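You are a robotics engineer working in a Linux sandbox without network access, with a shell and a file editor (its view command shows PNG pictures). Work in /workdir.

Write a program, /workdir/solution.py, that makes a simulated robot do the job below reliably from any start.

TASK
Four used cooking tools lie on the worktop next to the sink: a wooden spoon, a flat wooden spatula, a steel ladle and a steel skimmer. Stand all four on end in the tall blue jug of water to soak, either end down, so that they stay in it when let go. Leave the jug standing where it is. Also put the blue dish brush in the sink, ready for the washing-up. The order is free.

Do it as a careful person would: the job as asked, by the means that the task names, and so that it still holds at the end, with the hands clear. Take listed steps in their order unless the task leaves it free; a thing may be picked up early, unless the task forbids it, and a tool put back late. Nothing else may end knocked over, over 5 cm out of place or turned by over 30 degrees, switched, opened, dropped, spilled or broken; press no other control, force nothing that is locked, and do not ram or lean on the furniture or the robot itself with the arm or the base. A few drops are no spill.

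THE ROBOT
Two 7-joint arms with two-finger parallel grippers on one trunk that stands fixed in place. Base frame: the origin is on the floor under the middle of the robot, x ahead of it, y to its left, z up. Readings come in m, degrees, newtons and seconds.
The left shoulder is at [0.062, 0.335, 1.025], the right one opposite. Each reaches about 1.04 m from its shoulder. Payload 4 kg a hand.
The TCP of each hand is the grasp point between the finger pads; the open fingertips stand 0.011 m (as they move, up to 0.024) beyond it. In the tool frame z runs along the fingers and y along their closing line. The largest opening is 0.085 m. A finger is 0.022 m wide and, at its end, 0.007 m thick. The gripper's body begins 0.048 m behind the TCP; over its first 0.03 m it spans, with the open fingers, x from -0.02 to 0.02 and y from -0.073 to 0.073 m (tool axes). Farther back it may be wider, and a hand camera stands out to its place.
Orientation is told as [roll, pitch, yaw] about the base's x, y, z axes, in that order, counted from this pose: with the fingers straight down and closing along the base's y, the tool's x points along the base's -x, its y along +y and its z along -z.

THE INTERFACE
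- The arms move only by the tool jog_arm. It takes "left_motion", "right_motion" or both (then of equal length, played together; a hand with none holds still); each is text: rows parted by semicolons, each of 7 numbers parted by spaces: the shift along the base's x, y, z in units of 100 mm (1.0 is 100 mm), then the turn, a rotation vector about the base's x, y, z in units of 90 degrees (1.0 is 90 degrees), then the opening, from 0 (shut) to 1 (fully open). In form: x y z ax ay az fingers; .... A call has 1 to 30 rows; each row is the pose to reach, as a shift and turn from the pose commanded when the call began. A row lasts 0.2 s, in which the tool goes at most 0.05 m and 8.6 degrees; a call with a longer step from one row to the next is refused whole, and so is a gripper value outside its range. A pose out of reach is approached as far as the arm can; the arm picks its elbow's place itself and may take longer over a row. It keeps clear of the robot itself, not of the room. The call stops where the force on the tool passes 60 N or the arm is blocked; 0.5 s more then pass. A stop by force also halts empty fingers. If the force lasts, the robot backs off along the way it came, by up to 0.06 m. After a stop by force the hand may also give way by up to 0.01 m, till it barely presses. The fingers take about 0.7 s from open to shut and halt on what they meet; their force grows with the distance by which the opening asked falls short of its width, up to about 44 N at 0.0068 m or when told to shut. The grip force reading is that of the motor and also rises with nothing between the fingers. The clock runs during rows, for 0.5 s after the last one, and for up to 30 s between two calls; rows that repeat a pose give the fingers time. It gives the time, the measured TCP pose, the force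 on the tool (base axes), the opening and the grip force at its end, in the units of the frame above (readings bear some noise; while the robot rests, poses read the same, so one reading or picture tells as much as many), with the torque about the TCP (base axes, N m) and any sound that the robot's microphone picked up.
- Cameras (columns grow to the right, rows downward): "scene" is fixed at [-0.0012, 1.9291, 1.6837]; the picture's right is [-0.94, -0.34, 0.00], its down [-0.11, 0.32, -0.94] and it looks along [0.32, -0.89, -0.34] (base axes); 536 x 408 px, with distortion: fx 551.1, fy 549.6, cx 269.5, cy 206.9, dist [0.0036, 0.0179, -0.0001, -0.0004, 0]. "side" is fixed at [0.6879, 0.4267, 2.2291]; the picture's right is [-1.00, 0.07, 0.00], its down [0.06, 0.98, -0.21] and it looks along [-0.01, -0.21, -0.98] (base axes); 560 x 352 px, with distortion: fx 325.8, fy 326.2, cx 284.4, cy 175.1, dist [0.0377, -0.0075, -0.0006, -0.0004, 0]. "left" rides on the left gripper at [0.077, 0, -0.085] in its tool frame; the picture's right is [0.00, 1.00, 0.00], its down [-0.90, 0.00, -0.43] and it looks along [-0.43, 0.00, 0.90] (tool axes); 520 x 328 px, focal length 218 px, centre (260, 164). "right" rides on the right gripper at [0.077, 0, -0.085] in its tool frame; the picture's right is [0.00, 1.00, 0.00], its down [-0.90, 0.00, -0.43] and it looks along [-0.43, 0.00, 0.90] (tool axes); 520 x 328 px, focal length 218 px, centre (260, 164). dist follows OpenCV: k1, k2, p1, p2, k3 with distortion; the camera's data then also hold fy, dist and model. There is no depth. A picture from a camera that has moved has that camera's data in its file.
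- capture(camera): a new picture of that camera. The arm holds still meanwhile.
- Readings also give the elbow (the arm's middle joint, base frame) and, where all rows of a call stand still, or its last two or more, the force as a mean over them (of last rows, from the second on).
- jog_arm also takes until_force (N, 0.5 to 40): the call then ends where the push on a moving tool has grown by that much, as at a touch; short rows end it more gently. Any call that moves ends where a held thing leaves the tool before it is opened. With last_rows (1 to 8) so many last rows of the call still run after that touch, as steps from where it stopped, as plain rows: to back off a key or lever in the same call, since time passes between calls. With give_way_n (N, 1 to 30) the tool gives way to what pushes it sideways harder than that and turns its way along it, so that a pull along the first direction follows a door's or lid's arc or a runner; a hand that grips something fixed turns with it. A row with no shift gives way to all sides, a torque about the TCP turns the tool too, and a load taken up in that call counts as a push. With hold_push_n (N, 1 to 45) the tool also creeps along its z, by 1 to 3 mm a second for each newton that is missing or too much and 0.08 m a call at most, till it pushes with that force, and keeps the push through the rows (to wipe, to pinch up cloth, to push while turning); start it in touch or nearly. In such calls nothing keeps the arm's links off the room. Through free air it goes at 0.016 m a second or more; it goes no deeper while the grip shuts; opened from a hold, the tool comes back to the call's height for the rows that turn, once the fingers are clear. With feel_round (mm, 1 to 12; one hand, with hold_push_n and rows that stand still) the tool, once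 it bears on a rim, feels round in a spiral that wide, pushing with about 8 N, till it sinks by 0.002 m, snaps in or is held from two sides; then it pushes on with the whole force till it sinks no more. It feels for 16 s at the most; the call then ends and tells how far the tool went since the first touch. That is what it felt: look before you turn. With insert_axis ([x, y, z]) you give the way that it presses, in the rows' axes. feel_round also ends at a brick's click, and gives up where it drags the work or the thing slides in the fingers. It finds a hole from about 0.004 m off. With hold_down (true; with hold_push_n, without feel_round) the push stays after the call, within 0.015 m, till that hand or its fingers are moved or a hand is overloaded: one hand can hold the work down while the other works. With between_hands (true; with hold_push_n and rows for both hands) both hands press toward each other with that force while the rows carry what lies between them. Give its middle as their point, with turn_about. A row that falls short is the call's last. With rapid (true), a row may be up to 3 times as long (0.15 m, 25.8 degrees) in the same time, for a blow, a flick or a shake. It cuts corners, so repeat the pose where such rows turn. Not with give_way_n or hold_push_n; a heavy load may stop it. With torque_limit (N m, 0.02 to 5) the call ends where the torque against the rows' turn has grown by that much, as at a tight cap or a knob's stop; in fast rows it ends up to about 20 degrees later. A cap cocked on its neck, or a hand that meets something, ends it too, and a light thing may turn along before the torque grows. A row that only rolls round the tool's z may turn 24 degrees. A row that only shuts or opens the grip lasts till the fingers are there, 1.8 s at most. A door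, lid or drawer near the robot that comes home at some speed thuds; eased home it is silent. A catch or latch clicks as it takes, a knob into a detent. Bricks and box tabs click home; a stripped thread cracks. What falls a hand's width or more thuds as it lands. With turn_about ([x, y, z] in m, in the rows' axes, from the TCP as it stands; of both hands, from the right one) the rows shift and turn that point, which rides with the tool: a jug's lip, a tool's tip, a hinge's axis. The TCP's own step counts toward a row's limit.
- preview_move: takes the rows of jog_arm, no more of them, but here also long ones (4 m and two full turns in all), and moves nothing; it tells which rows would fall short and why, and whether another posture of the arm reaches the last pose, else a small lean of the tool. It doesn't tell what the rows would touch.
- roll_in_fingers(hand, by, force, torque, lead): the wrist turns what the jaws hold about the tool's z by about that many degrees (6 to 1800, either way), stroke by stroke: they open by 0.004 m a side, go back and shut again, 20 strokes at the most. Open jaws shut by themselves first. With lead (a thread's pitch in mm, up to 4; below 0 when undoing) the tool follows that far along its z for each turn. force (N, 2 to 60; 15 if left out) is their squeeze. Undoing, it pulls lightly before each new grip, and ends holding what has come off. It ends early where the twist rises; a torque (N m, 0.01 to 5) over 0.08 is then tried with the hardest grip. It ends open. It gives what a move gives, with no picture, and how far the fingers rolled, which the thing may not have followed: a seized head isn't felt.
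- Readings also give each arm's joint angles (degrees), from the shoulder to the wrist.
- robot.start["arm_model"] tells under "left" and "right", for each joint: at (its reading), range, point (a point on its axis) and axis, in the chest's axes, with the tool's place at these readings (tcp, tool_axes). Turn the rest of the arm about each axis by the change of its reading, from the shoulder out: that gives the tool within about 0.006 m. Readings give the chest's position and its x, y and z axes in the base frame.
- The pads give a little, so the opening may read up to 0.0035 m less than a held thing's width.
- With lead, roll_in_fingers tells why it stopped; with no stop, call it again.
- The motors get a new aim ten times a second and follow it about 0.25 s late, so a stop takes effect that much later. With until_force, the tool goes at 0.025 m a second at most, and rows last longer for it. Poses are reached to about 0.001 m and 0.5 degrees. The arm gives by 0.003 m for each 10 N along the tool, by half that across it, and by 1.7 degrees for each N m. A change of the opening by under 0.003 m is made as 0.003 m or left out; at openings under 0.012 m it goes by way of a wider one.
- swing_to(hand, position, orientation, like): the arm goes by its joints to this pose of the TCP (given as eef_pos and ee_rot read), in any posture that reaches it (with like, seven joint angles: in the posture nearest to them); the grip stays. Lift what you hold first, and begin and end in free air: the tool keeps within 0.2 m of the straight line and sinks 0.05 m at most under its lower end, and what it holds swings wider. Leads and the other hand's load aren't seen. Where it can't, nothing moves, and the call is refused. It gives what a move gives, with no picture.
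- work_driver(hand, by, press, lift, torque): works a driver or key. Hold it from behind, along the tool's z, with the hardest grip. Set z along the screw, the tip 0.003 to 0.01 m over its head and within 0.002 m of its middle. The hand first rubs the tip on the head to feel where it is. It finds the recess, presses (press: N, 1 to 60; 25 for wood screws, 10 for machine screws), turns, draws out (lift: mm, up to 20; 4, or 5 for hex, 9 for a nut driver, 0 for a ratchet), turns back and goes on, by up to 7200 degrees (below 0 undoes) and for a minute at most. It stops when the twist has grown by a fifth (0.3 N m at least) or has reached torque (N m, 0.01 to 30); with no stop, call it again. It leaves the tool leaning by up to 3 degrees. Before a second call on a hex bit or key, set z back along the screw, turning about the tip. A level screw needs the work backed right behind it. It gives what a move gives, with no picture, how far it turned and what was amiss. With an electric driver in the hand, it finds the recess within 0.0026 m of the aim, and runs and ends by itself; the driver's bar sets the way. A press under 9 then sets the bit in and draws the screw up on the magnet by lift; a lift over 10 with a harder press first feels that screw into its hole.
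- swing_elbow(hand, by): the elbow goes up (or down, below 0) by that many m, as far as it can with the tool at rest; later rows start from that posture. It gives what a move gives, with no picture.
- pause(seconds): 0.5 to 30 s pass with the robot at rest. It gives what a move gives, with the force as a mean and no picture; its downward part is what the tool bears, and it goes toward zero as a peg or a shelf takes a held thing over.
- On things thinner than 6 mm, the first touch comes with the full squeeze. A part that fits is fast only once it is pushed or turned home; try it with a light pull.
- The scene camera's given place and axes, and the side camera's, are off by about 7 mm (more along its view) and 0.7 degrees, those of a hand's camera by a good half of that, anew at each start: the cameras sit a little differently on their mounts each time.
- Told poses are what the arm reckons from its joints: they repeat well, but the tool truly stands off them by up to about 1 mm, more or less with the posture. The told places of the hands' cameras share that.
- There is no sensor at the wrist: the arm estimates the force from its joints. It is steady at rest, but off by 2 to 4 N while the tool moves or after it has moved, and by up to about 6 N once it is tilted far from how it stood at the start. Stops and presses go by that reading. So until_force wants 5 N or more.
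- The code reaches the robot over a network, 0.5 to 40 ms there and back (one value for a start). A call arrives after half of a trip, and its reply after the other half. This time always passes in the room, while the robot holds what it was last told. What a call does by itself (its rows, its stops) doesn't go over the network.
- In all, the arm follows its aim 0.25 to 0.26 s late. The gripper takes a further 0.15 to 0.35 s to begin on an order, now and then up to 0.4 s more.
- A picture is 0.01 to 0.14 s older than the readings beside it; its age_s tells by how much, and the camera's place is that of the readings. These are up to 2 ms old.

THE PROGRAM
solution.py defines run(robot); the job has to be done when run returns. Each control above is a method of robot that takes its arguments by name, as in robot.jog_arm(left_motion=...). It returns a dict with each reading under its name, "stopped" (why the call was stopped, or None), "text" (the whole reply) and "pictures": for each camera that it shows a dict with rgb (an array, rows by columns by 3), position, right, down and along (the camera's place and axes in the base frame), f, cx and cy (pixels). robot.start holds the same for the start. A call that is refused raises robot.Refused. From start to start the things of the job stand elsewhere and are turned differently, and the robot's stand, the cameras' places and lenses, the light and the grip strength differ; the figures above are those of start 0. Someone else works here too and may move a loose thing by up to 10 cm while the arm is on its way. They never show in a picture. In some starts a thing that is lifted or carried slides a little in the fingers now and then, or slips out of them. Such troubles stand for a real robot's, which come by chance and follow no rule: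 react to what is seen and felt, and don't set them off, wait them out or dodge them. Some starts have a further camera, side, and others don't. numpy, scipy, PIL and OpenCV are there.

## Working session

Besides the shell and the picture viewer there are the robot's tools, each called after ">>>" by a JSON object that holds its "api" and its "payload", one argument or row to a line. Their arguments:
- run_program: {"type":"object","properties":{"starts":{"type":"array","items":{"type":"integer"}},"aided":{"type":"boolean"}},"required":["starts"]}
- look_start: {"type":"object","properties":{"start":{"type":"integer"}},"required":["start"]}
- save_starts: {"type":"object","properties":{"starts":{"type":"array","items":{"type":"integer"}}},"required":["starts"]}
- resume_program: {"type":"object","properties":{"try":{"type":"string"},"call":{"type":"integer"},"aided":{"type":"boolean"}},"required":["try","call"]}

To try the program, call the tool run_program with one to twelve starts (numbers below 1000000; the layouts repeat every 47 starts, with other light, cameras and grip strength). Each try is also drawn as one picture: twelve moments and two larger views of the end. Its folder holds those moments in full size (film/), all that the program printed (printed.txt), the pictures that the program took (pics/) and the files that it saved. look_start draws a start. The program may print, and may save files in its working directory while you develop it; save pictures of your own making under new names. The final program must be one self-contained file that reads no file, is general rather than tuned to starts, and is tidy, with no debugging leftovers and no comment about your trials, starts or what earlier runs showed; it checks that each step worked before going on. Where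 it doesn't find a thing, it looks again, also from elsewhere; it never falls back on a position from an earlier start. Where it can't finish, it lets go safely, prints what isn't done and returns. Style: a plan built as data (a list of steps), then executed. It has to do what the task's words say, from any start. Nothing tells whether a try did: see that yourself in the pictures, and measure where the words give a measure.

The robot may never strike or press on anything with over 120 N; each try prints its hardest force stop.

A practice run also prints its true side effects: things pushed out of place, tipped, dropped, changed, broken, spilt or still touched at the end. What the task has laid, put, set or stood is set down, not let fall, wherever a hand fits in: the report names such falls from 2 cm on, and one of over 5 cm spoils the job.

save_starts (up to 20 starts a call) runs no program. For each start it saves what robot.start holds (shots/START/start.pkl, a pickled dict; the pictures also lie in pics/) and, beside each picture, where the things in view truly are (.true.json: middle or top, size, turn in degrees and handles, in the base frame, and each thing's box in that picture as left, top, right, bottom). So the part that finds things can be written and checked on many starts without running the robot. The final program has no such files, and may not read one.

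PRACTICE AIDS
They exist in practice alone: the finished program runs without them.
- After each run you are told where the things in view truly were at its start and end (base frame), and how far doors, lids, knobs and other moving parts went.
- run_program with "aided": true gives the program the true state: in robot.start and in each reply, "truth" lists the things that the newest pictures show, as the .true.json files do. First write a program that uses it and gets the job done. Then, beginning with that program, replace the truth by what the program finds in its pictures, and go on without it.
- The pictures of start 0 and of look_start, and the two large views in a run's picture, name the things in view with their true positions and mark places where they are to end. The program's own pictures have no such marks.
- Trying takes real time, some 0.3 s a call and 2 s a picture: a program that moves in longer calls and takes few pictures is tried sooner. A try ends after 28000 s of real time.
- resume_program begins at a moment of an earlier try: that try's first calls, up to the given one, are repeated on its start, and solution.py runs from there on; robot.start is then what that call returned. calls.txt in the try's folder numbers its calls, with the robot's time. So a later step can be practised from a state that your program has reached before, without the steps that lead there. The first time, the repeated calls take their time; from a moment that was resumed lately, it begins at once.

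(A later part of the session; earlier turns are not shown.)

```bash
cd /workdir && ls src dev && wc -l src/* && cat dev/build.sh && ls runs | tail -40
```

```text
dev:
aided_job.py
base.py
build.sh
caps.py
caps2.py
collect.py
ed.py
hov.py
kit.py
load.py
mc.py
mont.py
plantest.py
probe_brush.py
probe_capsize.py
probe_far.py
probe_roll.py
probe_tilt.py
ptest.py
relaytest.py
tconv.py
truth.py
vis.py
wrap.py

src:
a_head.py
b_shapes.py
c_arm.py
d_world.py
e_plan.py
f_view.py
g_fit.py
h_job.py
  117 src/a_head.py
  178 src/b_shapes.py
  131 src/c_arm.py
  131 src/d_world.py
  440 src/e_plan.py
  129 src/f_view.py
  253 src/g_fit.py
  478 src/h_job.py
 1857 total
#!/bin/bash
cd /workdir; python3 - <<'PY'
import glob
open('/tmp/final.py','w').write('\n\n\n'.join(open(f).read().strip('\n') for f in sorted(glob.glob('src/[a-h]_*.py')))+'\n')
PY
if [ "$1" = final ]; then cp /tmp/final.py solution.py; else cat /tmp/final.py dev/wrap.py > solution.py; fi
python3 -c "import ast;ast.parse(open('/workdir/solution.py').read())"; wc -l solution.py
031_start6
031_start9
032_start47
033_start9
034_start11
035_start9
036_start11
037_start11
038_start47
039_start9
040_start100
040_start116
040_start120
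040_start13
040_start47
040_start63
040_start69
040_start74
041_start30
041_start31
041_start32
041_start33
041_start34
041_start35
041_start36
041_start37
041_start38
041_start39
042_start125
042_start133
042_start146
042_start148
042_start150
042_start152
042_start172
042_start180
042_start193
042_start195
042_start78
042_start86
```

```bash
cd /workdir && cat src/g_fit.py
```

```text
# ---------------------------------------------------------------- fitting outlines to pictures

CHANCE = 0.2    # the edge strength that bare worktop shows


def edge_strength(inner, outer):
    """From 0 to 1: how much the mean layers inside and outside of a piece of outline look like a thing's edge."""
    step = np.hypot(inner[..., 0] - outer[..., 0], 0.6 * (inner[..., 1] - outer[..., 1]))
    return inner[..., 2] * step / (step + 0.1)


def edges(view, thing, poses, blur):
    """The edge strength of each piece of a thing's outline, for a stack of its poses; nan where it is out of sight."""
    outline = thing.outline(carry(np.linalg.inv(poses[0]), view.pose[:3, 3]))
    pixels = view.pixels(carry(poses, outline.reshape(-1, 3))).reshape(len(poses), *outline.shape[:2], 2)
    along = pixels[:, :, -1:] - pixels[:, :, :1]
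    outward = along[..., ::-1] * [-blur, blur] / (np.linalg.norm(along, axis=-1, keepdims=True) + 1e-6)
    layers = view.layers(thing.material, blur)
    return edge_strength(*(look_up(layers, pixels + side * outward).mean(2) for side in (-1, 1)))


def support(views, thing, poses, blur=1):
    """How well the views bear out each of the poses: 0 by chance, up to about 0.6."""
    return sum(np.nan_to_num(edges(view, thing, poses, blur) - CHANCE).mean(1) for view in views) / len(views)


def nudges(pose, pivot, steps):
    """The pose, shifted along and turned about its own axes through a pivot; one for each row of steps."""
    moves = np.tile(np.eye(4), (len(steps), 1, 1))
    moves[:, :3, :3] = Rotation.from_rotvec(steps[:, 3:], degrees=True).as_matrix()
    moves[:, :3, 3] = steps[:, :3] + pivot - moves[:, :3, :3] @ pivot
    return pose @ moves


def fit(views, thing, poses_at, spread, blurs=(2, 2, 1, 1, 1, 1), count=400):
    """The best supported pose among poses_at(rows of numbers), searched in ever smaller spreads, and its support."""
    random = np.random.default_rng(0)
    best = np.zeros((1, len(spread)))
    for k, blur in enumerate(blurs):
        parents = best[random.integers(len(best), size=count)]
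        rows = np.vstack([best, parents + random.normal(size=parents.shape) * spread / 2 ** k])
        values = support(views, thing, poses_at(rows), blur)
        best = rows[np.argsort(-values)[:10]]
    return poses_at(best[:1])[0], values.max()


def fit_level(views, thing, pose, shift, degrees, **options):
    """Fit a thing that may shift and turn on the level."""
    pivot = thing.outline(UP).mean((0, 1))
    return fit(views, thing, lambda steps: nudges(pose, pivot, steps), np.array([*shift, 0, 0, 0, degrees]), **options)


def sweep(views, thing, area, shape, cell, yaws, blur=1, free=None):
    """Likely poses of a level thing anywhere on a grid round the frame area, the best first."""
    outline = thing.outline(UP)
    middles, runs = outline.mean(1), outline[:, -1] - outline[:, 0]
    grid = carry(area, level_grid(shape, cell) + middles[:, 2].mean() * UP)
    flats = [view.sample(grid, thing.material, blur) for view in views]
    margin = int(np.linalg.norm(middles, axis=1).max() / cell) + 2
    maps = []
    for direction in np.arange(0.0, 360.0, 15.0):
        kernels = np.zeros((2, 11, 11), np.float32)
        for kernel, side in zip(kernels, (90, -90)):
            for x, y, _ in np.linspace(-4, 4, 17)[:, None] * heading(direction) + heading(direction + side):
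                kernel += np.outer(*(np.maximum(0, 1 - np.abs(np.arange(-5, 6) - v)) for v in (x, y))) / 17
        strength = sum(np.nan_to_num(edge_strength(*(cv2.filter2D(flat, -1, kernel) for kernel in kernels)) - CHANCE)
                       for flat in flats)
        maps.append(np.pad(strength if free is None else strength * free(grid), margin))
    found = []
    for yaw in yaws:
        offsets = np.rint(middles @ turn(UP, yaw).T / cell).astype(int) + margin
        kinds = np.rint((bearing(runs.T) + yaw) / 15).astype(int) % 24
        total = sum(maps[k][i:i + shape[0], j:j + shape[1]] for k, (i, j, _) in zip(kinds, offsets))
        place = level_grid(shape, cell)[np.unravel_index(total.argmax(), shape)]
        found.append((total.max(), area @ frame(place, turn(UP, yaw))))
    poses = []
    for _, pose in sorted(found, key=lambda item: -item[0]):
        if all(np.abs(carry(pose, middles) - carry(other, middles)).max() > 15 * cell for other in poses):
            poses.append(pose)
    return poses


# ---------------------------------------------------------------- finding the things

PLAIN = {"wood": 0.33, "blue": 0.33, "grey": 0.24}    # the clearness from which a thing counts as seen


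def clearness(views, thing, pose, share=0.5, part=0.5, blur=1):
    """The edge strength of the weaker part of an outline, in the best of the views that take in this share of it."""
    strengths = [edges(view, thing, pose[None], blur)[0] for view in views]
    seen = [np.sort(s[np.isfinite(s)]) for s in strengths if np.isfinite(s).mean() >= share]
    return max([s[:int(np.ceil(part * len(s)))].mean() for s in seen], default=0.0)


def best_fit(views, thing, guesses, shift, degrees, **options):
    fits = [fit_level(views, thing, guess, shift, degrees, **options) for guess in guesses]
    return max(fits, key=lambda result: result[1])[0]


def find_kitchen(views):
    """The frame of the sink and its worktop, or None."""
    guesses = sweep(views, KITCHEN, frame([0.7, 0, 0]), (250, 360), 0.008, np.arange(-75, 76, 1.5), blur=3)
    top = level_grid((8, 9), 0.07).reshape(-1, 3) + [0.02, -0.63, WORKTOP]
    guesses = [guess for guess in guesses if np.linalg.inv(guess)[0, 3] < FRONT_EDGE - 0.2
               and likeness_at(views, "grey", carry(guess, top)[None])[0] > 0.25 / len(views)]
    if not guesses:
        return None
    pose = best_fit(views, KITCHEN, guesses[:4], (0.015, 0.015), 1.5, blurs=(4, 3, 2, 2, 1, 1))
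    strengths = np.nan_to_num([edges(view, KITCHEN, pose[None], 2)[0] for view in views]).max(0)
    return pose if (strengths > 0.35).mean() > 0.6 else None


def find_lying(views, thing, world, search=True):
    """The pose of a thing near where it last lay or, with a search, anywhere on the worktop; or None."""
    views = [view.without(world.cover(thing)) for view in views]
    guesses = [levelled(thing, world.lying[thing])] if thing in world.lying else []
    if search:
        area = world.kitchen @ frame([0, -0.63, WORKTOP + thing.rest])
        margin = 0.008 if thing.material == "grey" else -0.06
        guesses += sweep(views, thing, area, (380, 440), 0.002, np.arange(0, 360, 3),
                         free=lambda grid: world.over_worktop(grid, margin))[:5]
    pose = best_fit(views, thing, guesses, (0.012, 0.004), 1.5)
    plainness = clearness(views, thing, pose)
    if thing is BRUSH and plainness < 0.5 and (capsized := find_capsized(views, pose)) is not None:
        return capsized
    return pose if plainness > PLAIN[thing.material] else None


def find_capsized(views, upright):
    """The pose of a brush on its side or back, either way round, that fits far better than this pose; or None."""
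    ends = upright, upright @ frame(BRUSH.length * EX, turn(UP, 180))
    shapes = [Capsized(side * heel) for heel in RIGHTING for side in (1, -1)]
    fits = [(shape, *fit_level(views, shape, end, (0.025, 0.008), 3, blurs=(4, 3, 2, 2, 1, 1)))
            for end in ends for shape in shapes]
    shape, pose, value = max(fits, key=lambda f: f[2] + abs(f[0].heel) / 400)    # a gleam makes a back look narrow
    if value > 1.4 * support(views, BRUSH, upright[None])[0] and clearness(views, shape, pose, blur=2) > PLAIN["blue"]:
        return pose @ BRUSH.heel(shape.heel)
    return None


def still_lies(view, thing, world, station):
    """Whether a view from close over a thing shows this station of its handle where it is expected."""
    views, heel = [view.without(world.cover(thing))], heeling(world.lying[thing])
    shape, expected = Capsized(heel) if heel else thing, world.lying[thing] @ BRUSH.heel(-heel)
    pose, _ = fit_level(views, shape, expected, (0.012, 0.004), 1.5, blurs=(3, 3, 2, 2, 2))
    along, across, _ = carry(pose - expected, thing.spine(station)) @ expected[:3, :3]
    shift = np.hypot(0.4 * along if thing is BRUSH else along, across)
    return shift < 0.008 and clearness(views, shape, pose, 0.15, blur=3) > 0.27


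def lies_in_sink(views, thing, world):
    """Whether the views show a thing on the floor of the sink."""
    area = world.kitchen @ frame([0, 0, SINK_FLOOR + thing.rest])
    guesses = sweep(views, thing, area, (180, 230), 0.002, np.arange(0, 360, 3))[:5]
    pose = best_fit(views, thing, guesses, (0.012, 0.004), 1.5)
    return clearness(views, thing, pose, 0.4, 1.0, 2) > PLAIN[thing.material]


def likeness_at(views, material, points):
    """The mean likeness to a material of each row of points, less one half; what is out of sight counts as 0."""
    return sum(np.nan_to_num(view.sample(points, material)[..., 2] - 0.5).mean(-1) for view in views) / len(views)


def find_jug(views, world, known):
    """The jug's frame, or None. If it has hardly moved, the views only refine the known one."""
    if not views:
        return None
    spots = carry(world.kitchen, level_grid((66, 76), 0.01).reshape(-1, 3) + [0.02, -0.63, WORKTOP])
    body = np.vstack([arc(z * UP, 0.035, 0.035, 0, 351)[::5] for z in (0.02, 0.07, 0.12, 0.18)])
    bluest = frame(spots[likeness_at(views, "blue", spots[:, None] + body).argmax()])
    guesses = [bluest] if known is None else [bluest, known]
    pose = best_fit(views, JUG, guesses, (0.015, 0.015), 0, blurs=(5, 4, 3, 2, 2, 1, 1))
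    if clearness(views, JUG, pose, 0.6, 1.0, 2) < 0.38:
        return None
    if known is not None and np.linalg.norm((pose - known)[:3, 3]) < 0.02:
        return shifted(known, 0.3 * (pose - known)[:3, 3])
    turned = nudges(pose, 0 * UP, np.outer(np.arange(0, 360, 4), np.eye(6)[5]))
    handles = carry(turned, pieces(JUG.HANDLE, 0.03).reshape(-1, 3))
    votes = np.zeros(len(turned))
    for view in views:
        sight = unit((handles - view.pose[:3, 3])[..., :2])
        offset = (pose[:3, 3] - view.pose[:3, 3])[:2]
        beside = np.abs(sight @ [-offset[1], offset[0]]) > JUG_OUTER + 0.008
        votes += (np.nan_to_num(view.sample(handles, "blue", 3)[..., 2] - 0.25) * beside).sum(1)
    return turned[votes.argmax()]


def jug_is_below(view, world):
    """Whether the blue that shows past the fingers is where the jug is expected."""
    rings = np.vstack([arc(z * UP, JUG_OUTER + 0.015, JUG_OUTER + 0.015, 0, 351) for z in (0, JUG_RIM)])
    expected = np.zeros(view.light.shape, np.uint8)
    cv2.fillConvexPoly(expected, cv2.convexHull(view.pixels(carry(world.jug, rings)).astype(np.int32)), 1)
    blue = expected[(view.likeness("blue") > 0.9) & (view.light > 3.3)]
    return blue.sum() > 250 and blue.mean() > 0.6


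def find_sponge(views, world):
    """Balls that fill the sponge, which has a green top."""
    spots = carry(world.kitchen, level_grid((44, 50), 0.015).reshape(-1, 3) + [0.02, -0.63, WORKTOP + 0.032])
    green = spots[likeness_at(views, "green", spots[:, None]) > 0.2 / len(views)]
    return np.c_[green - 0.012 * UP, np.full(len(green), 0.02)]


@dataclass(frozen=True)
class Head:
    """The part of a tool that shows above the fingers, or above the jug."""
    tool: Utensil

    @property
    def material(self):
        return self.tool.material

    def outline(self, eye):
        outline = self.tool.outline(eye)
        return outline[outline[:, 0, 0] > 0.2]


def find_hold(view, grasp):
    """The held tool in the hand's frame, after any sliding or turning between the fingers; None if it is unclear."""
    tool, grip, held = grasp.thing, grasp.thing.spine(grasp.way[0]), grasp.arm.pose @ grasp.hold
    pose, _ = fit([view], Head(tool), lambda steps: nudges(held, grip, steps), np.array([0.01, 0.001, 0, 0, 3.0, 0]),
                  blurs=(6, 5, 4, 3, 2, 2), count=900)
    if clearness([view], Head(tool), pose, 0.3, 1.0, 2) < 0.35:
        return None
    change = np.linalg.inv(held) @ pose
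    pitch, doubt = -np.degrees(np.arcsin(change[2, 0])), min(3 + 600 * tool.rest, 9)
    step = [(carry(change, grip) - grip)[0], 0, 0, 0, pitch - np.clip(pitch, -doubt, doubt), 0]
    return nudges(grasp.hold, grip, np.array([step]))[0]


def leaning(jug, angles):
    """Poses of a tool in the jug, for rows of: where it rests on the rim, how far askew its foot is, its twist."""
    toward, askew, twist = np.transpose(angles)
    feet = jug[:3, 3] + JUG_FLOOR * UP - (JUG_INNER - 0.007) * heading(toward + askew)
    x = unit(jug[:3, 3] + JUG_RIM * UP + (JUG_INNER - 0.004) * heading(toward) - feet)
    y = unit(np.cross(heading(twist), x))
    poses = np.tile(np.eye(4), (len(x), 1, 1))
    poses[:, :3] = np.stack([x, y, np.cross(x, y), feet], -1)
    return poses


def find_soaking(views, tool, world, pose, hiding):
    """The pose of a tool that stands in the jug near this pose, leaving out what the hiding tools cover; or None."""
    heads = world.balls_of({other: world.soaking[other] for other in hiding}, tool)
    views = [view.without(heads[heads[:, 2] > WORKTOP + JUG_RIM]) for view in views]
    angles = np.array([bearing(pose[:3, 0]), 0, bearing(pose[:3, 2])])
    pose, _ = fit(views, Head(tool),
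                  lambda steps: nudges(leaning(world.jug, angles + steps[:, :3]), tool.neck * EX, steps[:, 3:]),
                  np.array([35, 30, 35, 0.005, 0.003, 0.003, 0, 0, 0]), blurs=(4, 3, 2, 2, 1, 1), count=1500)
    return pose if clearness(views, Head(tool), pose, 0.35, 0.75, 2) > PLAIN[tool.material] + 0.1 else None
```

```bash
cd /workdir && cat src/b_shapes.py && cat dev/kit.py dev/probe_far.py
```

```text
# ---------------------------------------------------------------- shapes of the things and of the room

WORKTOP = 0.9
SINK_FLOOR = 0.73
RIGHTING = {138: 100, 102: 45}    # the brush's roll on its back and on its side, and how far to turn it back to
JUG_FLOOR, JUG_RIM, JUG_INNER, JUG_OUTER = 0.009, 0.19, 0.043, 0.048
LOOP, LOOP_WIDTH = 0.032, 0.024
BOWL = ((1.0, -0.013), (0.77, 0.005), (0.4, 0.012))    # rings of the ladle's bowl: share of its width, height


@dataclass(frozen=True)
class Utensil:
    """A flat tool. Its frame lies at the end of its hanging loop, x toward its head, z across its flat."""
    name: str
    material: str
    length: float
    neck: float
    handle_width: float
    head_width: float
    head_thickness: float
    head: str

    @property
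    def rest(self):
        """Height of its middle plane when it lies on a table."""
        return self.head_thickness / 2

    def spine(self, s):
        return np.array([s, 0.0, 0.0])

    def half_width(self, s):
        """Half of the head's width at s."""
        t = (2 * s - self.length - self.neck) / (self.length - self.neck)
        return self.head_width / 2 * (np.abs(t) <= 1 if self.head == "blade" else np.sqrt(np.clip(1 - t * t, 0, 1)))

    @property
    def balls(self):
        r = max(0.006, 0.8 * self.rest)
        parts = [beads([0.004, 0, 0], [self.neck, 0, 0], 0.005, 0.009),
                 beads([0.016, -0.008, 0], [0.016, 0.008, 0], 0.004, 0.02)]
        for s in np.linspace(self.neck + r, self.length - r, 6):
            y = max(self.half_width(s) - r, 0)
            parts.append(beads([s, -y, 0], [s, y, 0], r, 0.016))
        return np.vstack(parts)

    def outline(self, eye):
        """Pieces of its outline, which run counterclockwise as seen from the eye."""
        w, h, start, end = self.handle_width / 2, self.head_width / 2, self.neck, self.length
        lines = [[[LOOP, -w, 0], [start, -w, 0]], [[start, w, 0], [LOOP, w, 0]],
                 arc(LOOP / 2 * EX, LOOP / 2, LOOP_WIDTH / 2, 40, 320)]
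        if self.head == "blade":
            corners = [[start, -w, 0], [start, -h, 0], [end, -h, 0], [end, h, 0], [start, h, 0], [start, w, 0]]
            lines += zip(corners, corners[1:])
        if self.head == "ribbed":
            lines += [[[s, -0.01, 0], [s, 0.01, 0]] for s in np.arange(start + 0.03, end - 0.03, 0.005)]
        if self.material == "grey":
            lines += [[[start + 0.007, -w, 0], [start + 0.007, w, 0]], [[LOOP, w, 0], [LOOP, -w, 0]]] * 2
        rings = [arc([(start + end) / 2, 0, z], share * (end - start) / 2, share * h, -166, 166)
                 for share, z in (BOWL if self.head == "bowl" else [(1.0, 0.0)])]
        if self.head == "bowl":
            lines.append(rings[1])
        if eye[2] < 0:
            lines = [line[::-1] for line in lines]
        if self.head != "blade":
            lines.append(silhouette(np.vstack(rings), eye))
        return np.vstack([pieces(line, 0.02) for line in lines])


@dataclass(frozen=True)
class Brush:
    """The dish brush. Its frame lies on the table under its tail, x toward its head."""
    name: str
    length: float = 0.25
    handle_width: float = 0.022
    rest: float = 0.0
    material: str = "blue"
    STATIONS = (0.005, 0.02, 0.06, 0.105, 0.125, 0.165, 0.195, 0.225)
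    HEIGHTS = (0.007, 0.008, 0.013, 0.018, 0.022, 0.030, 0.032, 0.028)
    HALF_WIDTHS = (0.007, 0.012, 0.0135, 0.011, 0.010, 0.009, 0.009, 0.010)
    BALANCE = 0.16    # the station at which it hangs level

    def spine(self, s):
        return np.array([s, 0 * s, np.interp(s, self.STATIONS, self.HEIGHTS)]).T

    def heel(self, degrees):
        """How its frame moves as it rolls over on the table."""
        tail, head = self.balls[[0, -1], :3]
        return frame(tail, turn(unit(head - tail), degrees)) @ frame(-tail)

    @property
    def balls(self):
        s = np.linspace(0.01, 0.2, 14)
        handle = np.c_[self.spine(s), np.interp(s, self.STATIONS, self.HALF_WIDTHS)]
        return np.vstack([handle, [0.225, 0, 0.022, 0.025]])

    def outline(self, eye):
        s = np.linspace(0.012, 0.2, 30)
        across = np.outer(np.interp(s, self.STATIONS, self.HALF_WIDTHS), EY)
        lines = [self.spine(s) - across, arc([0.224, 0, 0.027], 0.02, 0.02, -140, 140), (self.spine(s) + across)[::-1],
                 arc(self.spine(0.011), 0.011, 0.011, 90, 270)]
        return np.vstack([pieces(line, 0.02) for line in lines])


@dataclass(frozen=True)
class Capsized:
    """The brush on its side or back, in the frame that it would have on its bristles."""
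    heel: float
    material = "blue"

    def outline(self, eye):
        s, rolled = np.linspace(0.012, 0.24, 39), BRUSH.heel(self.heel)
        spine, sideways = carry(rolled, BRUSH.spine(s)), unit(np.cross(eye - 0.02 * UP, EX))
        _, broad, thin = sideways @ rolled[:3, :3]
        across = np.outer(np.hypot(broad * np.interp(s, BRUSH.STATIONS, BRUSH.HALF_WIDTHS), 0.006 * thin), sideways)
        right, left = (s < 0.2) | (self.heel > 0), (s < 0.2) | (self.heel < 0)    # bristles hide one side of the head
        lines = [(spine - across)[right], (spine + across)[left][::-1], arc(spine[0], 0.01, 0.007, 90, 270)]
        return np.vstack([pieces(line, 0.02) for line in lines])


class Jug:
    """Its frame lies on the table under its axis, x toward its handle."""
    material = "blue"
    HANDLE = np.array([[0.05, 0, 0.165], [0.085, 0, 0.165], [0.095, 0, 0.155],
                       [0.095, 0, 0.065], [0.085, 0, 0.055], [0.05, 0, 0.05]])

    def outline(self, eye):
        toward = bearing(eye)
        half = np.degrees(np.arccos(JUG_OUTER / max(np.hypot(*eye[:2]), 0.05)))
        foot = arc(0.003 * UP, JUG_OUTER - 0.003, JUG_OUTER - 0.003, toward - half, toward + half)
        rim = arc(JUG_RIM * UP, JUG_OUTER, JUG_OUTER, toward + half, toward + 360 - half)
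        return np.vstack([pieces(line, 0.02) for line in (foot, [foot[-1], rim[0]], rim, [rim[-1], foot[0]])])


class Kitchen:
    """Its frame lies on the floor under the middle of the sink, x toward the wall."""
    material = "grey"

    def outline(self, eye):
        corners = [(FRONT_EDGE, 0.5), (FRONT_EDGE, END_EDGE), (WALL, END_EDGE), (WALL, 0.5)]
        lines = list(zip(corners, corners[1:]))
        for x, y in ((0.186, 0.228), (-0.186, -0.228)):
            lines += [[(x, -0.8 * y), (x, 0.8 * y)], [(0.8 * x, y), (-0.8 * x, y)]]
        return np.vstack([pieces(np.c_[line, [WORKTOP] * 2], 0.07) for line in lines])


SPATULA = Utensil("wooden spatula", "wood", 0.320, 0.232, 0.012, 0.056, 0.004, "blade")
SPOON = Utensil("wooden spoon", "wood", 0.310, 0.230, 0.012, 0.050, 0.010, "oval")
LADLE = Utensil("ladle", "grey", 0.318, 0.242, 0.012, 0.076, 0.026, "bowl")
SKIMMER = Utensil("skimmer", "grey", 0.338, 0.242, 0.012, 0.096, 0.004, "ribbed")
BRUSH, JUG, KITCHEN = Brush("dish brush"), Jug(), Kitchen()

FRONT_EDGE, WALL, END_EDGE = -0.31, 0.353, -1.005
SINK_HALF = (0.173, 0.218)
FURNITURE = np.array([                                # boxes in the kitchen's frame, the sink unit first
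    [[FRONT_EDGE, END_EDGE, 0], [WALL, -SINK_HALF[1], WORKTOP]],
    [[FRONT_EDGE, SINK_HALF[1], 0], [WALL, 2, WORKTOP]],
    [[FRONT_EDGE, -0.3, 0], [-SINK_HALF[0], 0.3, WORKTOP + 0.003]],
    [[SINK_HALF[0], -0.3, 0], [WALL, 0.3, WORKTOP + 0.003]],
    [[FRONT_EDGE, -0.3, 0], [WALL, 0.3, SINK_FLOOR]],
    [[WALL, -2, 0], [1, 2, 3]],
    [[0.02, -0.025, 1.11], [0.27, 0.025, 1.28]],      # tap spout
    [[0.19, -0.11, 0.9], [0.29, 0.05, 1.15]],         # tap body and lever
    [[0.285, -0.765, 1.155], [WALL, -0.675, 1.25]],   # pan that hangs on the wall
    [[0.315, -0.735, 1.25], [WALL, -0.705, 1.45]],    # its handle
    [[0.28, -0.96, 1.44], [WALL, -0.25, 1.55]],       # hook rail
    [[0.15, -1.05, 1.6], [WALL, 0.3, 2.0]],           # shelf
    [[0.0, 0.25, 1.4], [WALL, 2, 2.2]],               # wall cupboard
    [[-0.25, 0.33, 0.9], [WALL, 2, 1.3]],             # things beyond the sink
])
# Boxes in the base frame: what the arms keep out of until the sink is found, and the robot's own trunk.
UNEXPLORED = np.array([[[0.2, -2, 0], [2, 2, 1.08]], [[0.7, -2, 0], [2, 2, 3]],
                       [[-2, 0.9, 0], [2, 2, 3]], [[-2, -2, 0], [2, -0.9, 3]]])
TRUNK = np.array([[[-0.12, -0.43, 0.0], [0.15, 0.43, 0.76]], [[-0.14, -0.05, 0.7], [0.02, 0.05, 1.7]],
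                  [[-0.14, -0.1, 1.45], [0.1, 0.1, 1.75]]])
JUG_FITTINGS = np.vstack([beads(a, b, 0.009) for a, b in zip(JUG.HANDLE, JUG.HANDLE[1:])] + [[-0.055, 0, 0.183, 0.007]])
JUG_BALLS = np.vstack([beads([0, 0, 0.02], [0, 0, 0.17], 0.052, 0.02), JUG_FITTINGS])

exec(open('/workdir/dev/hov.py').read())
import os,re
def pic_views(run,n=8):
    arms={s:FArm(s) for s in ('left','right')}; out=[]
    for f in sorted(glob.glob(run+'/pics/*.json')):
        b=os.path.basename(f)
        if b.startswith('000') or 'true' in b or not re.search('left|right',b): continue
        p=json.load(open(f)); p['rgb']=cv2.imread(f[:-4]+'png')[...,::-1].copy(); v=View(p,arms['left' if 'left' in b else 'right']); v.rgb=p['rgb']; out.append(v)
        if len(out)==n: break
    return out
TRUE={31:(0.853,-0.231,-45),39:(0.09,0.995,45),30:(.817,.39,0),32:(.767,.49,0),33:(.767,.49,0),34:(.767,.44,0),35:(.767,.39,0),36:(.767,.49,0),37:(.817,.44,0),38:(.767,.49,0)}
def true_kitchen(s):
    s%=47
    if s in TRUE: x,y,a=TRUE[s]; return frame([x,y,0],turn(UP,a))
    return true_pose(truth_of(s)['sink bowl inside'])

def far(job):
    pickle.dump(job.robot.start['pictures'],open('start_pics.pkl','wb'))
    for turns in ((-5, 30), (-35, 60)):
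        for arm, outward in itertools.product(job.arms, turns):
            job.travel(arm, [job.outlook(arm, outward)])
            job.eyes.picture(arm)
PLAN[:]=[('far',far,())]
```

```bash
cd /workdir && cat src/h_job.py
```

```text
# ---------------------------------------------------------------- doing the job

THINGS = (BRUSH, SPATULA, SPOON, LADLE, SKIMMER)
ATTEMPTS = 12
TOUCH = 6.0      # the push, in newtons, that counts as a touch
EMPTY = 0.004    # fingers that shut farther than this hold nothing
# Views that cover the worktop, in the kitchen's frame: x and y of the spot, yaw and tilt of the hand, distance.
SCAN = ((-0.1, -0.42, 60, 15, 0.32), (0, -0.6, 0, 15, 0.38), (-0.12, -0.8, -60, 15, 0.32), (0.14, -0.66, 0, 45, 0.42))
SCAN_TWISTS = (0, 35, -35)


class Eyes:
    """Takes pictures with the hands' cameras and keeps the world up to date with them."""

    def __init__(self, robot, world, arms):
        self.robot, self.world = robot, world
        self.album = {arm: [] for arm in arms}
        self.matches = {arm: [] for arm in arms}

    def picture(self, arm):
        return View(self.robot.capture(camera=arm.side)["pictures"][arm.side], arm)

    def learn(self, view):
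        """Use the first views of the worktop to calibrate their camera."""
        album, matches = self.album[view.arm], self.matches[view.arm]
        if len(album) < 9:
            spots = carry(self.world.kitchen, level_grid((11, 13), 0.05).reshape(-1, 3) + [0, -0.65, WORKTOP])
            matches += [(earlier, view, speck_pairs(earlier, view, spots)) for earlier in album]
            album.append(view)
            calibrate(view.arm, matches)

    def update_jug(self, views, afresh=False):
        pose = find_jug(views, self.world, None if afresh else self.world.jug)
        if pose is not None:
            shift = 0 if self.world.jug is None else (pose - self.world.jug)[:3, 3]
            self.world.soaking = {tool: shifted(place, shift) for tool, place in self.world.soaking.items()}
            self.world.jug = pose
        return pose is not None

    def update_lying(self, views, thing, **options):
        pose = find_lying(views, thing, self.world, **options)
        if pose is not None:
            self.world.lying[thing] = pose
        return pose is not None

    def update_neighbours(self, views, but):
        """Follow the other things that lie in full view."""
        for thing, pose in list(self.world.lying.items()):
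            if thing != but and clearness(views, thing, pose, 0.8) > 0:
                if not self.update_lying(views, thing, search=False):
                    self.update_lying(views, thing)

    def update_soaking(self, views, tool):
        """Tells whether this tool shows in the jug, and follows the others there."""
        world = self.world
        alike = [other for other in world.soaking if other.material == tool.material]
        all_round = leaning(world.jug, np.outer(range(0, 360, 90), [1, 0, 1]))
        guesses = [world.soaking[tool]] if tool in world.soaking else all_round
        poses = [pose for guess in guesses if (pose := find_soaking(views, tool, world, guess, alike)) is not None]
        if poses:
            world.soaking[tool] = poses[0]
        for other, guess in world.soaking.items():
            pose = None if other is tool else find_soaking(views, other, world, guess, world.soaking)
            world.soaking[other] = guess if pose is None else pose
        return bool(poses)

    def update_hold(self, view, grasp):
        hold = find_hold(view, grasp)
        if hold is not None:
            grasp.hold = hold


class Job:
    """The steps of the plan. Each raises Trouble where it cannot show that it has worked."""

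    def __init__(self, robot):
        self.robot = robot
        self.arms = [Arm(robot, side) for side in ("left", "right")]
        self.world = World()
        self.planner = Planner(self.world, self.arms)
        self.eyes = Eyes(robot, self.world, self.arms)
        self.busy = None      # the arm that is out over the worktop
        self.grasp = None     # what it holds
        self.trail = []       # the poses by which it has carried that
        self.handled = set()
        self.doubted = []     # places that a last look has not borne out

    # -- moving

    def load(self, arm):
        holds = self.grasp is not None and self.grasp.arm is arm
        return carry_balls(self.grasp.hold, self.grasp.thing.balls) if holds else NOTHING

    def check(self, arm, stopped=None):
        if len(self.load(arm)) and arm.width < EMPTY:
            raise Trouble("the %s slipped out of the fingers" % self.grasp.thing.name)
        if stopped:
            raise Trouble("the %s arm was stopped" % arm.side)

    def glide(self, arm, poses, **options):
        stopped = arm.glide(poses, **options)
        self.check(arm, stopped or np.linalg.norm((arm.pose - poses[-1])[:3, 3]) > 0.01)

    def feel(self, arm, poses, step):
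        """Go through the poses until the hand meets something; tells whether it did."""
        stopped = arm.glide(poses, step=step, until_force=TOUCH)
        self.check(arm)
        return stopped is not None

    def lower(self, arm, poses, slack):
        """Go down through the poses, twice going on after a stop; tells whether the last is reached within a slack."""
        for _ in range(3):
            self.feel(arm, [pose for pose in poses[:-1] if pose[2, 3] < arm.pose[2, 3]] + [poses[-1]], 0.005)
            if arm.pose[2, 3] < poses[-1][2, 3] + slack:
                return True
        return False

    def follow(self, arm, route, goal):
        """Swing along a route to the goal pose; False if the arm has taken another posture on the way."""
        stops = [stop for a, b in zip([arm.joints, *route], route) for stop in arm.stages(a, b)]
        for joints, pose in zip(stops, [*arm.forward(np.array(stops))[1][:-1], goal]):
            try:
                stopped = arm.swing(pose, joints)
            except self.robot.Refused:
                _, way = arm.forward(np.linspace(arm.joints, joints, 6)[1:-1])
                stopped = arm.glide([*way, pose], step=0.02, step_degrees=4.0)
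            self.check(arm, stopped)
            if np.abs(arm.joints - joints).max() > 25 and pose is not goal:
                return False
        return np.linalg.norm((arm.pose - goal)[:3, 3]) < 0.01

    def travel(self, arm, poses):
        """Go to the first of the poses, in a posture that suits the others."""
        for _ in range(4):
            postures = self.planner.postures(arm, poses)
            route = None if postures is None else self.planner.route(arm, postures[0], self.load(arm))
            if route is None:
                break
            if self.follow(arm, route, poses[0]):
                return
        raise Trouble("the %s arm finds no clear way" % arm.side)

    def convey(self, arm, poses):
        """Carry through the poses in one gentle move, or else by swings from one to the next."""
        if arm.can_glide(poses):
            self.check(arm, arm.glide(poses, step=0.02, step_degrees=5.0))
        else:
            for k in range(len(poses) - 1):
                self.travel(arm, poses[k:])
        if np.linalg.norm((arm.pose - poses[-1])[:3]) > 0.05:
            self.travel(arm, poses[-1:])

    def outlook(self, arm, outward):
        """A pose high in front of the shoulder, turned outward by so many degrees, that overlooks the room."""
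        yaw = outward * np.sign(arm.shoulder[1])
        return frame(arm.shoulder * [1, 1, 0] + 0.38 * heading(yaw) + 1.33 * UP, facing(yaw, 62))

    def engage(self, arm):
        """Let one arm work, or none, with the other out of its way."""
        if self.busy not in (None, arm):
            self.travel(self.busy, [self.outlook(self.busy, 30)])
        self.busy = arm

    def withdraw(self, arm):
        """Draw the empty hand out into free air."""
        poses = [lifted(arm, arm.pose, 0.06), back_off(arm.pose, 0.06), back_off(arm.pose, 0.1)]
        if self.planner.hand_gap([arm.pose], arm.width) < 0.03:
            gaps = [self.planner.hand_gap(between(arm.pose, pose, 0.03, 90), arm.width) for pose in poses]
            arm.glide([poses[np.argmax(gaps)]], step=0.012)

    # -- looking

    def look_at(self, arm, target, distance, axes):
        """A list with one view of the target; empty where the arm cannot get one."""
        self.engage(arm)
        if arm.opening < 0.085:
            self.withdraw(arm)
            arm.set_fingers(0.085)
        pose = self.planner.vantage(arm, target, distance, axes)
        try:
            if pose is None:
                return []
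            self.travel(arm, [pose])
        except Trouble:
            return []
        return [self.eyes.picture(arm)]

    def scan(self, twist=0):
        """Views that cover the worktop."""
        arm = self.planner.nearest_arm(self.world.spot(0.1, -0.68) if self.world.jug is None else self.world.jug[:3, 3])
        ahead = bearing(self.world.kitchen[:3, 0]) + twist
        views = [view for x, y, yaw, tilt, distance in SCAN
                 for view in self.look_at(arm, self.world.spot(x, y), distance, facing(ahead + yaw, tilt))]
        if not views:
            raise Trouble("the worktop cannot be looked over")
        for view in views:
            self.eyes.learn(view)
        return views

    def look_into_jug(self, aside=0):
        jug = self.world.jug[:3, 3]
        arm = self.planner.nearest_arm(jug)
        return self.look_at(arm, jug + 0.21 * UP, 0.3, facing(bearing(jug - arm.shoulder) + aside, 78))

    def look_into_sink(self, aside):
        sink = self.world.spot(-0.02, 0, SINK_FLOOR)
        arm = self.planner.nearest_arm(sink)
        return self.look_at(arm, sink, 0.42, facing(bearing(sink - arm.shoulder) + aside, 40))

    def survey(self):
        """Find the sink, the worktop, the jug and all that lies about."""
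        world, views = self.world, []
        for turns in ((-5, 30), (-35, 60)):
            for arm, outward in itertools.product(self.arms, turns):
                self.travel(arm, [self.outlook(arm, outward)])
                views.append(self.eyes.picture(arm))
            world.kitchen = find_kitchen(views)
            if world.kitchen is not None and self.eyes.update_jug(views):
                break
        if world.kitchen is None:
            raise Trouble("the sink is not to be seen")
        for view in views:
            self.eyes.learn(view)
        for twist in SCAN_TWISTS:
            near = self.scan(twist)
            views += near
            world.kitchen = fit_level(views, KITCHEN, world.kitchen, (0.006, 0.006), 0.5)[0]
            if self.eyes.update_jug(views, afresh=True):
                break
        if world.jug is None:
            raise Trouble("the jug is not to be seen")
        world.clutter = find_sponge(views, world)
        for thing in THINGS:
            self.eyes.update_lying(near, thing)

    def search(self, thing):
        """Look everywhere for a thing that is not where it was expected; tells whether it is at its goal."""
        world = self.world
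        world.lying.pop(thing, None)
        for twist in SCAN_TWISTS:
            views = self.scan(twist)
            self.eyes.update_jug(views)
            self.eyes.update_neighbours(views, thing)
            if self.eyes.update_lying(views, thing):
                return False
            if thing in world.soaking:
                return True
        if self.shows_at_goal(thing):
            return True
        raise NoWay("the %s is not to be seen" % thing.name)

    def shows_at_goal(self, thing):
        """Look, from several sides if need be, whether the brush lies in the sink or a tool stands in the jug."""
        look = self.look_into_sink if thing is BRUSH else self.look_into_jug
        for views in filter(None, map(look, (0, 30, -30))):
            if lies_in_sink(views, thing, self.world) if thing is BRUSH else self.eyes.update_soaking(views, thing):
                return True
        return False

    def look_closely(self, grasp):
        """Tells whether the thing lies in plain view at or near the place of the grasp."""
        thing = grasp.thing
        middle = carry(self.world.lying[thing], thing.spine(0.58 * thing.length))
        views = self.look_at(grasp.arm, middle, 0.25, grasp.pose[:3, :3])
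        if not views:
            return False
        self.eyes.learn(views[0])
        found = self.eyes.update_lying(views, thing)
        self.eyes.update_neighbours(views, thing)
        return found

    def confirm(self, arm, pose, test, *arguments):
        """Test a last view before the fingers shut or open. A place that has been found anew is not doubted twice."""
        place = pose[:3, 3]
        if any(np.linalg.norm(place - other) < 0.008 for other in self.doubted):
            return True
        if test(self.eyes.picture(arm), *arguments):
            return True
        self.doubted.append(place)
        return False

    # -- picking up and putting down

    def take(self, grasp):
        arm, thing, world = grasp.arm, grasp.thing, self.world
        approach = [lifted(arm, grasp.pose, height) for height in (LIFT + 0.005, 0.025, 0.004)]
        arm.set_fingers(grasp.opening)
        self.travel(arm, [*approach, *grasp.onward])
        if not self.confirm(arm, grasp.pose, still_lies, thing, world, grasp.way[0]):
            raise Trouble("the %s is not where it was" % thing.name)
        if not self.lower(arm, approach[1:], 0.006):
            raise Trouble("something is in the way of the fingers")
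        if grasp.floor_gap < 0.003:
            self.feel(arm, [shifted(grasp.pose, -0.008 * UP)], 0.0012)
        else:
            self.feel(arm, [grasp.pose], 0.002)
        arm.set_fingers(0.0)
        if not 0.0066 < arm.width < 1.3 * thing.handle_width:
            arm.set_fingers(grasp.opening)
            raise Trouble("the fingers missed the %s" % thing.name)
        grasp.hold = np.linalg.inv(arm.pose) @ grasp.pose @ grasp.hold
        grasp.hold[1, 3] -= carry(grasp.hold, thing.spine(grasp.way[0]))[1]
        grasp.pose = arm.pose
        self.grasp, self.trail = grasp, []
        self.handled.add(thing)
        del world.lying[thing]
        self.glide(arm, [lifted(arm, arm.pose, 0.025), lifted(arm, arm.pose, LIFT)], step=0.01)

    def let_go(self, opening):
        arm, self.grasp = self.grasp.arm, None
        arm.set_fingers(opening)

    def set_down(self, poses):
        """Lower what is held through the poses until it rests, let go and go back up."""
        grasp, arm = self.grasp, self.grasp.arm
        self.travel(arm, poses)
        if not self.lower(arm, [*poses[1:-1], shifted(poses[-1], 0.012 * UP)], 0.018):
            self.glide(arm, [poses[0]], step=0.012)
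            raise Trouble("something is in the way of the %s" % grasp.thing.name)
        self.feel(arm, [shifted(poses[-1], -0.032 * UP)], 0.0015)
        self.glide(arm, [shifted(arm.pose, 0.0015 * UP)])
        place = arm.pose @ grasp.hold
        self.let_go(min(grasp.opening, 0.05))
        self.glide(arm, poses[-2::-1], step=0.012)
        return place

    def lay(self, pose):
        """Lay what is held on the worktop, at this TCP pose."""
        thing, arm = self.grasp.thing, self.grasp.arm
        place = self.set_down([lifted(arm, pose, LIFT), lifted(arm, pose, 0.025), pose])
        self.world.lying[thing] = levelled(thing, place)

    def put_in_sink(self):
        poses = self.planner.sink_placement(self.grasp.arm, self.grasp.hold)
        if poses is None:
            raise Trouble("there is no room in the sink")
        self.set_down(poses)

    def stand_in_jug(self):
        grasp, arm, tool = self.grasp, self.grasp.arm, self.grasp.thing
        self.trail = [arm.pose, *grasp.onward]
        self.convey(arm, grasp.onward)
        view = self.eyes.picture(arm)
        self.eyes.update_hold(view, grasp)
        self.eyes.update_jug([view.without(carry_balls(arm.pose, self.load(arm)))])
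        blocked = []
        for _ in range(4):
            poses = self.planner.insertion(arm, tool, grasp.hold, blocked)
            if poses is None:
                break
            places = poses @ grasp.hold
            if self.insert(places):
                return
            blocked.append(bearing(places[-1, :3, 0]))
        raise Trouble("the %s does not go into the jug" % tool.name)

    def insert(self, places):
        """Take the held tool through these places into the jug and let go; False if it is back out for lack of room."""
        grasp, arm = self.grasp, self.grasp.arm
        poses = places @ np.linalg.inv(grasp.hold)
        way = self.planner.way_up(arm, poses[0], self.load(arm))
        if way is not None:
            self.convey(arm, way)
        if way is None or not arm.can_glide(poses):
            self.travel(arm, poses)
        self.eyes.update_hold(self.eyes.picture(arm), grasp)
        near, entry, inside, bottom, leant = places @ np.linalg.inv(grasp.hold)
        self.glide(arm, [near, entry], step=0.012)
        if not self.lower(arm, [inside, shifted(bottom, 0.012 * UP)], 0.013):
            self.glide(arm, [inside, entry, near] if arm.pose[2, 3] < inside[2, 3] else [entry, near], step=0.008)
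            return False
        if not self.confirm(arm, self.world.jug, jug_is_below, self.world):
            self.glide(arm, [inside, entry, near], step=0.008)
            raise Trouble("the jug is not where it was")
        self.feel(arm, [shifted(bottom, -0.012 * UP)], 0.0012)
        height = arm.pose[2, 3] - bottom[2, 3]
        self.world.soaking[grasp.thing] = places[-1]
        self.feel(arm, [shifted(pose, (height + 0.002) * UP) for pose in (bottom, leant)], 0.004)
        self.let_go(0.032)
        self.glide(arm, [back_off(arm.pose, 0.05), back_off(arm.pose, 0.11)], step=0.01)
        return True

    def recover(self):
        """After trouble: lay down what is still held, and get the hand clear."""
        arm = self.busy
        if self.grasp is not None and arm.width > EMPTY:
            try:
                if self.trail and arm.pose[2, 0] > 0.5:
                    self.travel(arm, self.trail[::-1])
                    self.convey(arm, self.trail[-2::-1])
                self.lay(self.grasp.pose)
            except (Trouble, self.robot.Refused):
                if self.grasp is not None and arm.width > EMPTY:
                    arm.glide([shifted(arm.pose, -0.4 * UP)], step=0.005, until_force=TOUCH)
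        if self.grasp is not None:
            self.let_go(0.04)
        if arm is not None:
            self.withdraw(arm)

    # -- the steps

    def advance(self, thing, righting):
        """One move that takes a thing to its goal, a handier place or its right side; True if seen at its goal."""
        world = self.world
        lost = thing not in world.lying
        if lost and self.search(thing):
            return True
        if thing not in self.handled and world.is_pinned(thing):
            raise NoWay("another tool lies on the %s" % thing.name)
        if thing is not BRUSH and not any(self.eyes.update_jug(look()) for look in (self.look_into_jug, self.scan)):
            raise Trouble("the jug is not to be seen")
        grasp, _ = self.planner.next_move(thing, False)
        if not self.look_closely(grasp) and (thing in world.soaking or not lost):
            del world.lying[thing]
            return thing in world.soaking
        world.soaking.pop(thing, None)
        grasp, spot = self.planner.next_move(thing, righting)
        self.engage(grasp.arm)
        self.take(grasp)
        if spot is not None:
            self.lay(spot @ np.linalg.inv(grasp.hold))
            return False
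        if thing is BRUSH:
            self.put_in_sink()
        else:
            self.stand_in_jug()
        return self.shows_at_goal(thing)

    def bring(self, thing):
        """Take a thing to its goal, trying anew after a miss or a slip. The last attempts take it as it lies."""
        if self.world.jug is None:
            raise Trouble("the worktop has not been made out")
        last = Trouble("the %s is not seen at its goal" % thing.name)
        for attempt in range(ATTEMPTS):
            try:
                if self.advance(thing, righting=attempt < ATTEMPTS - 4):
                    return
            except NoWay:
                raise
            except (Trouble, self.robot.Refused) as trouble:
                last = trouble
                self.recover()
        raise Trouble(str(last))

    def rest(self):
        self.recover()
        self.engage(None)


PLAN = [
    ("look over the worktop", Job.survey, ()),
    ("put the dish brush in the sink", Job.bring, (BRUSH,)),
    ("stand the wooden spatula in the jug", Job.bring, (SPATULA,)),
    ("stand the ladle in the jug", Job.bring, (LADLE,)),
    ("stand the skimmer in the jug", Job.bring, (SKIMMER,)),
    ("stand the wooden spoon in the jug", Job.bring, (SPOON,)),
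    ("take the hands clear", Job.rest, ()),
]


def run(robot):
    """Work through the plan. A step for which there is no way yet waits until a later one has made room."""
    job, waiting, undone = Job(robot), list(PLAN), {}
    while PLAN[-1] in waiting:
        for step in waiting:
            words, action, arguments = step
            try:
                action(job, *arguments)
                undone.pop(words, None)
            except (Trouble, robot.Refused) as trouble:
                undone[words] = trouble
                if isinstance(trouble, NoWay):
                    continue
            waiting.remove(step)
            break
    for words, trouble in undone.items():
        print("Not done: %s (%s)." % (words, trouble))
```

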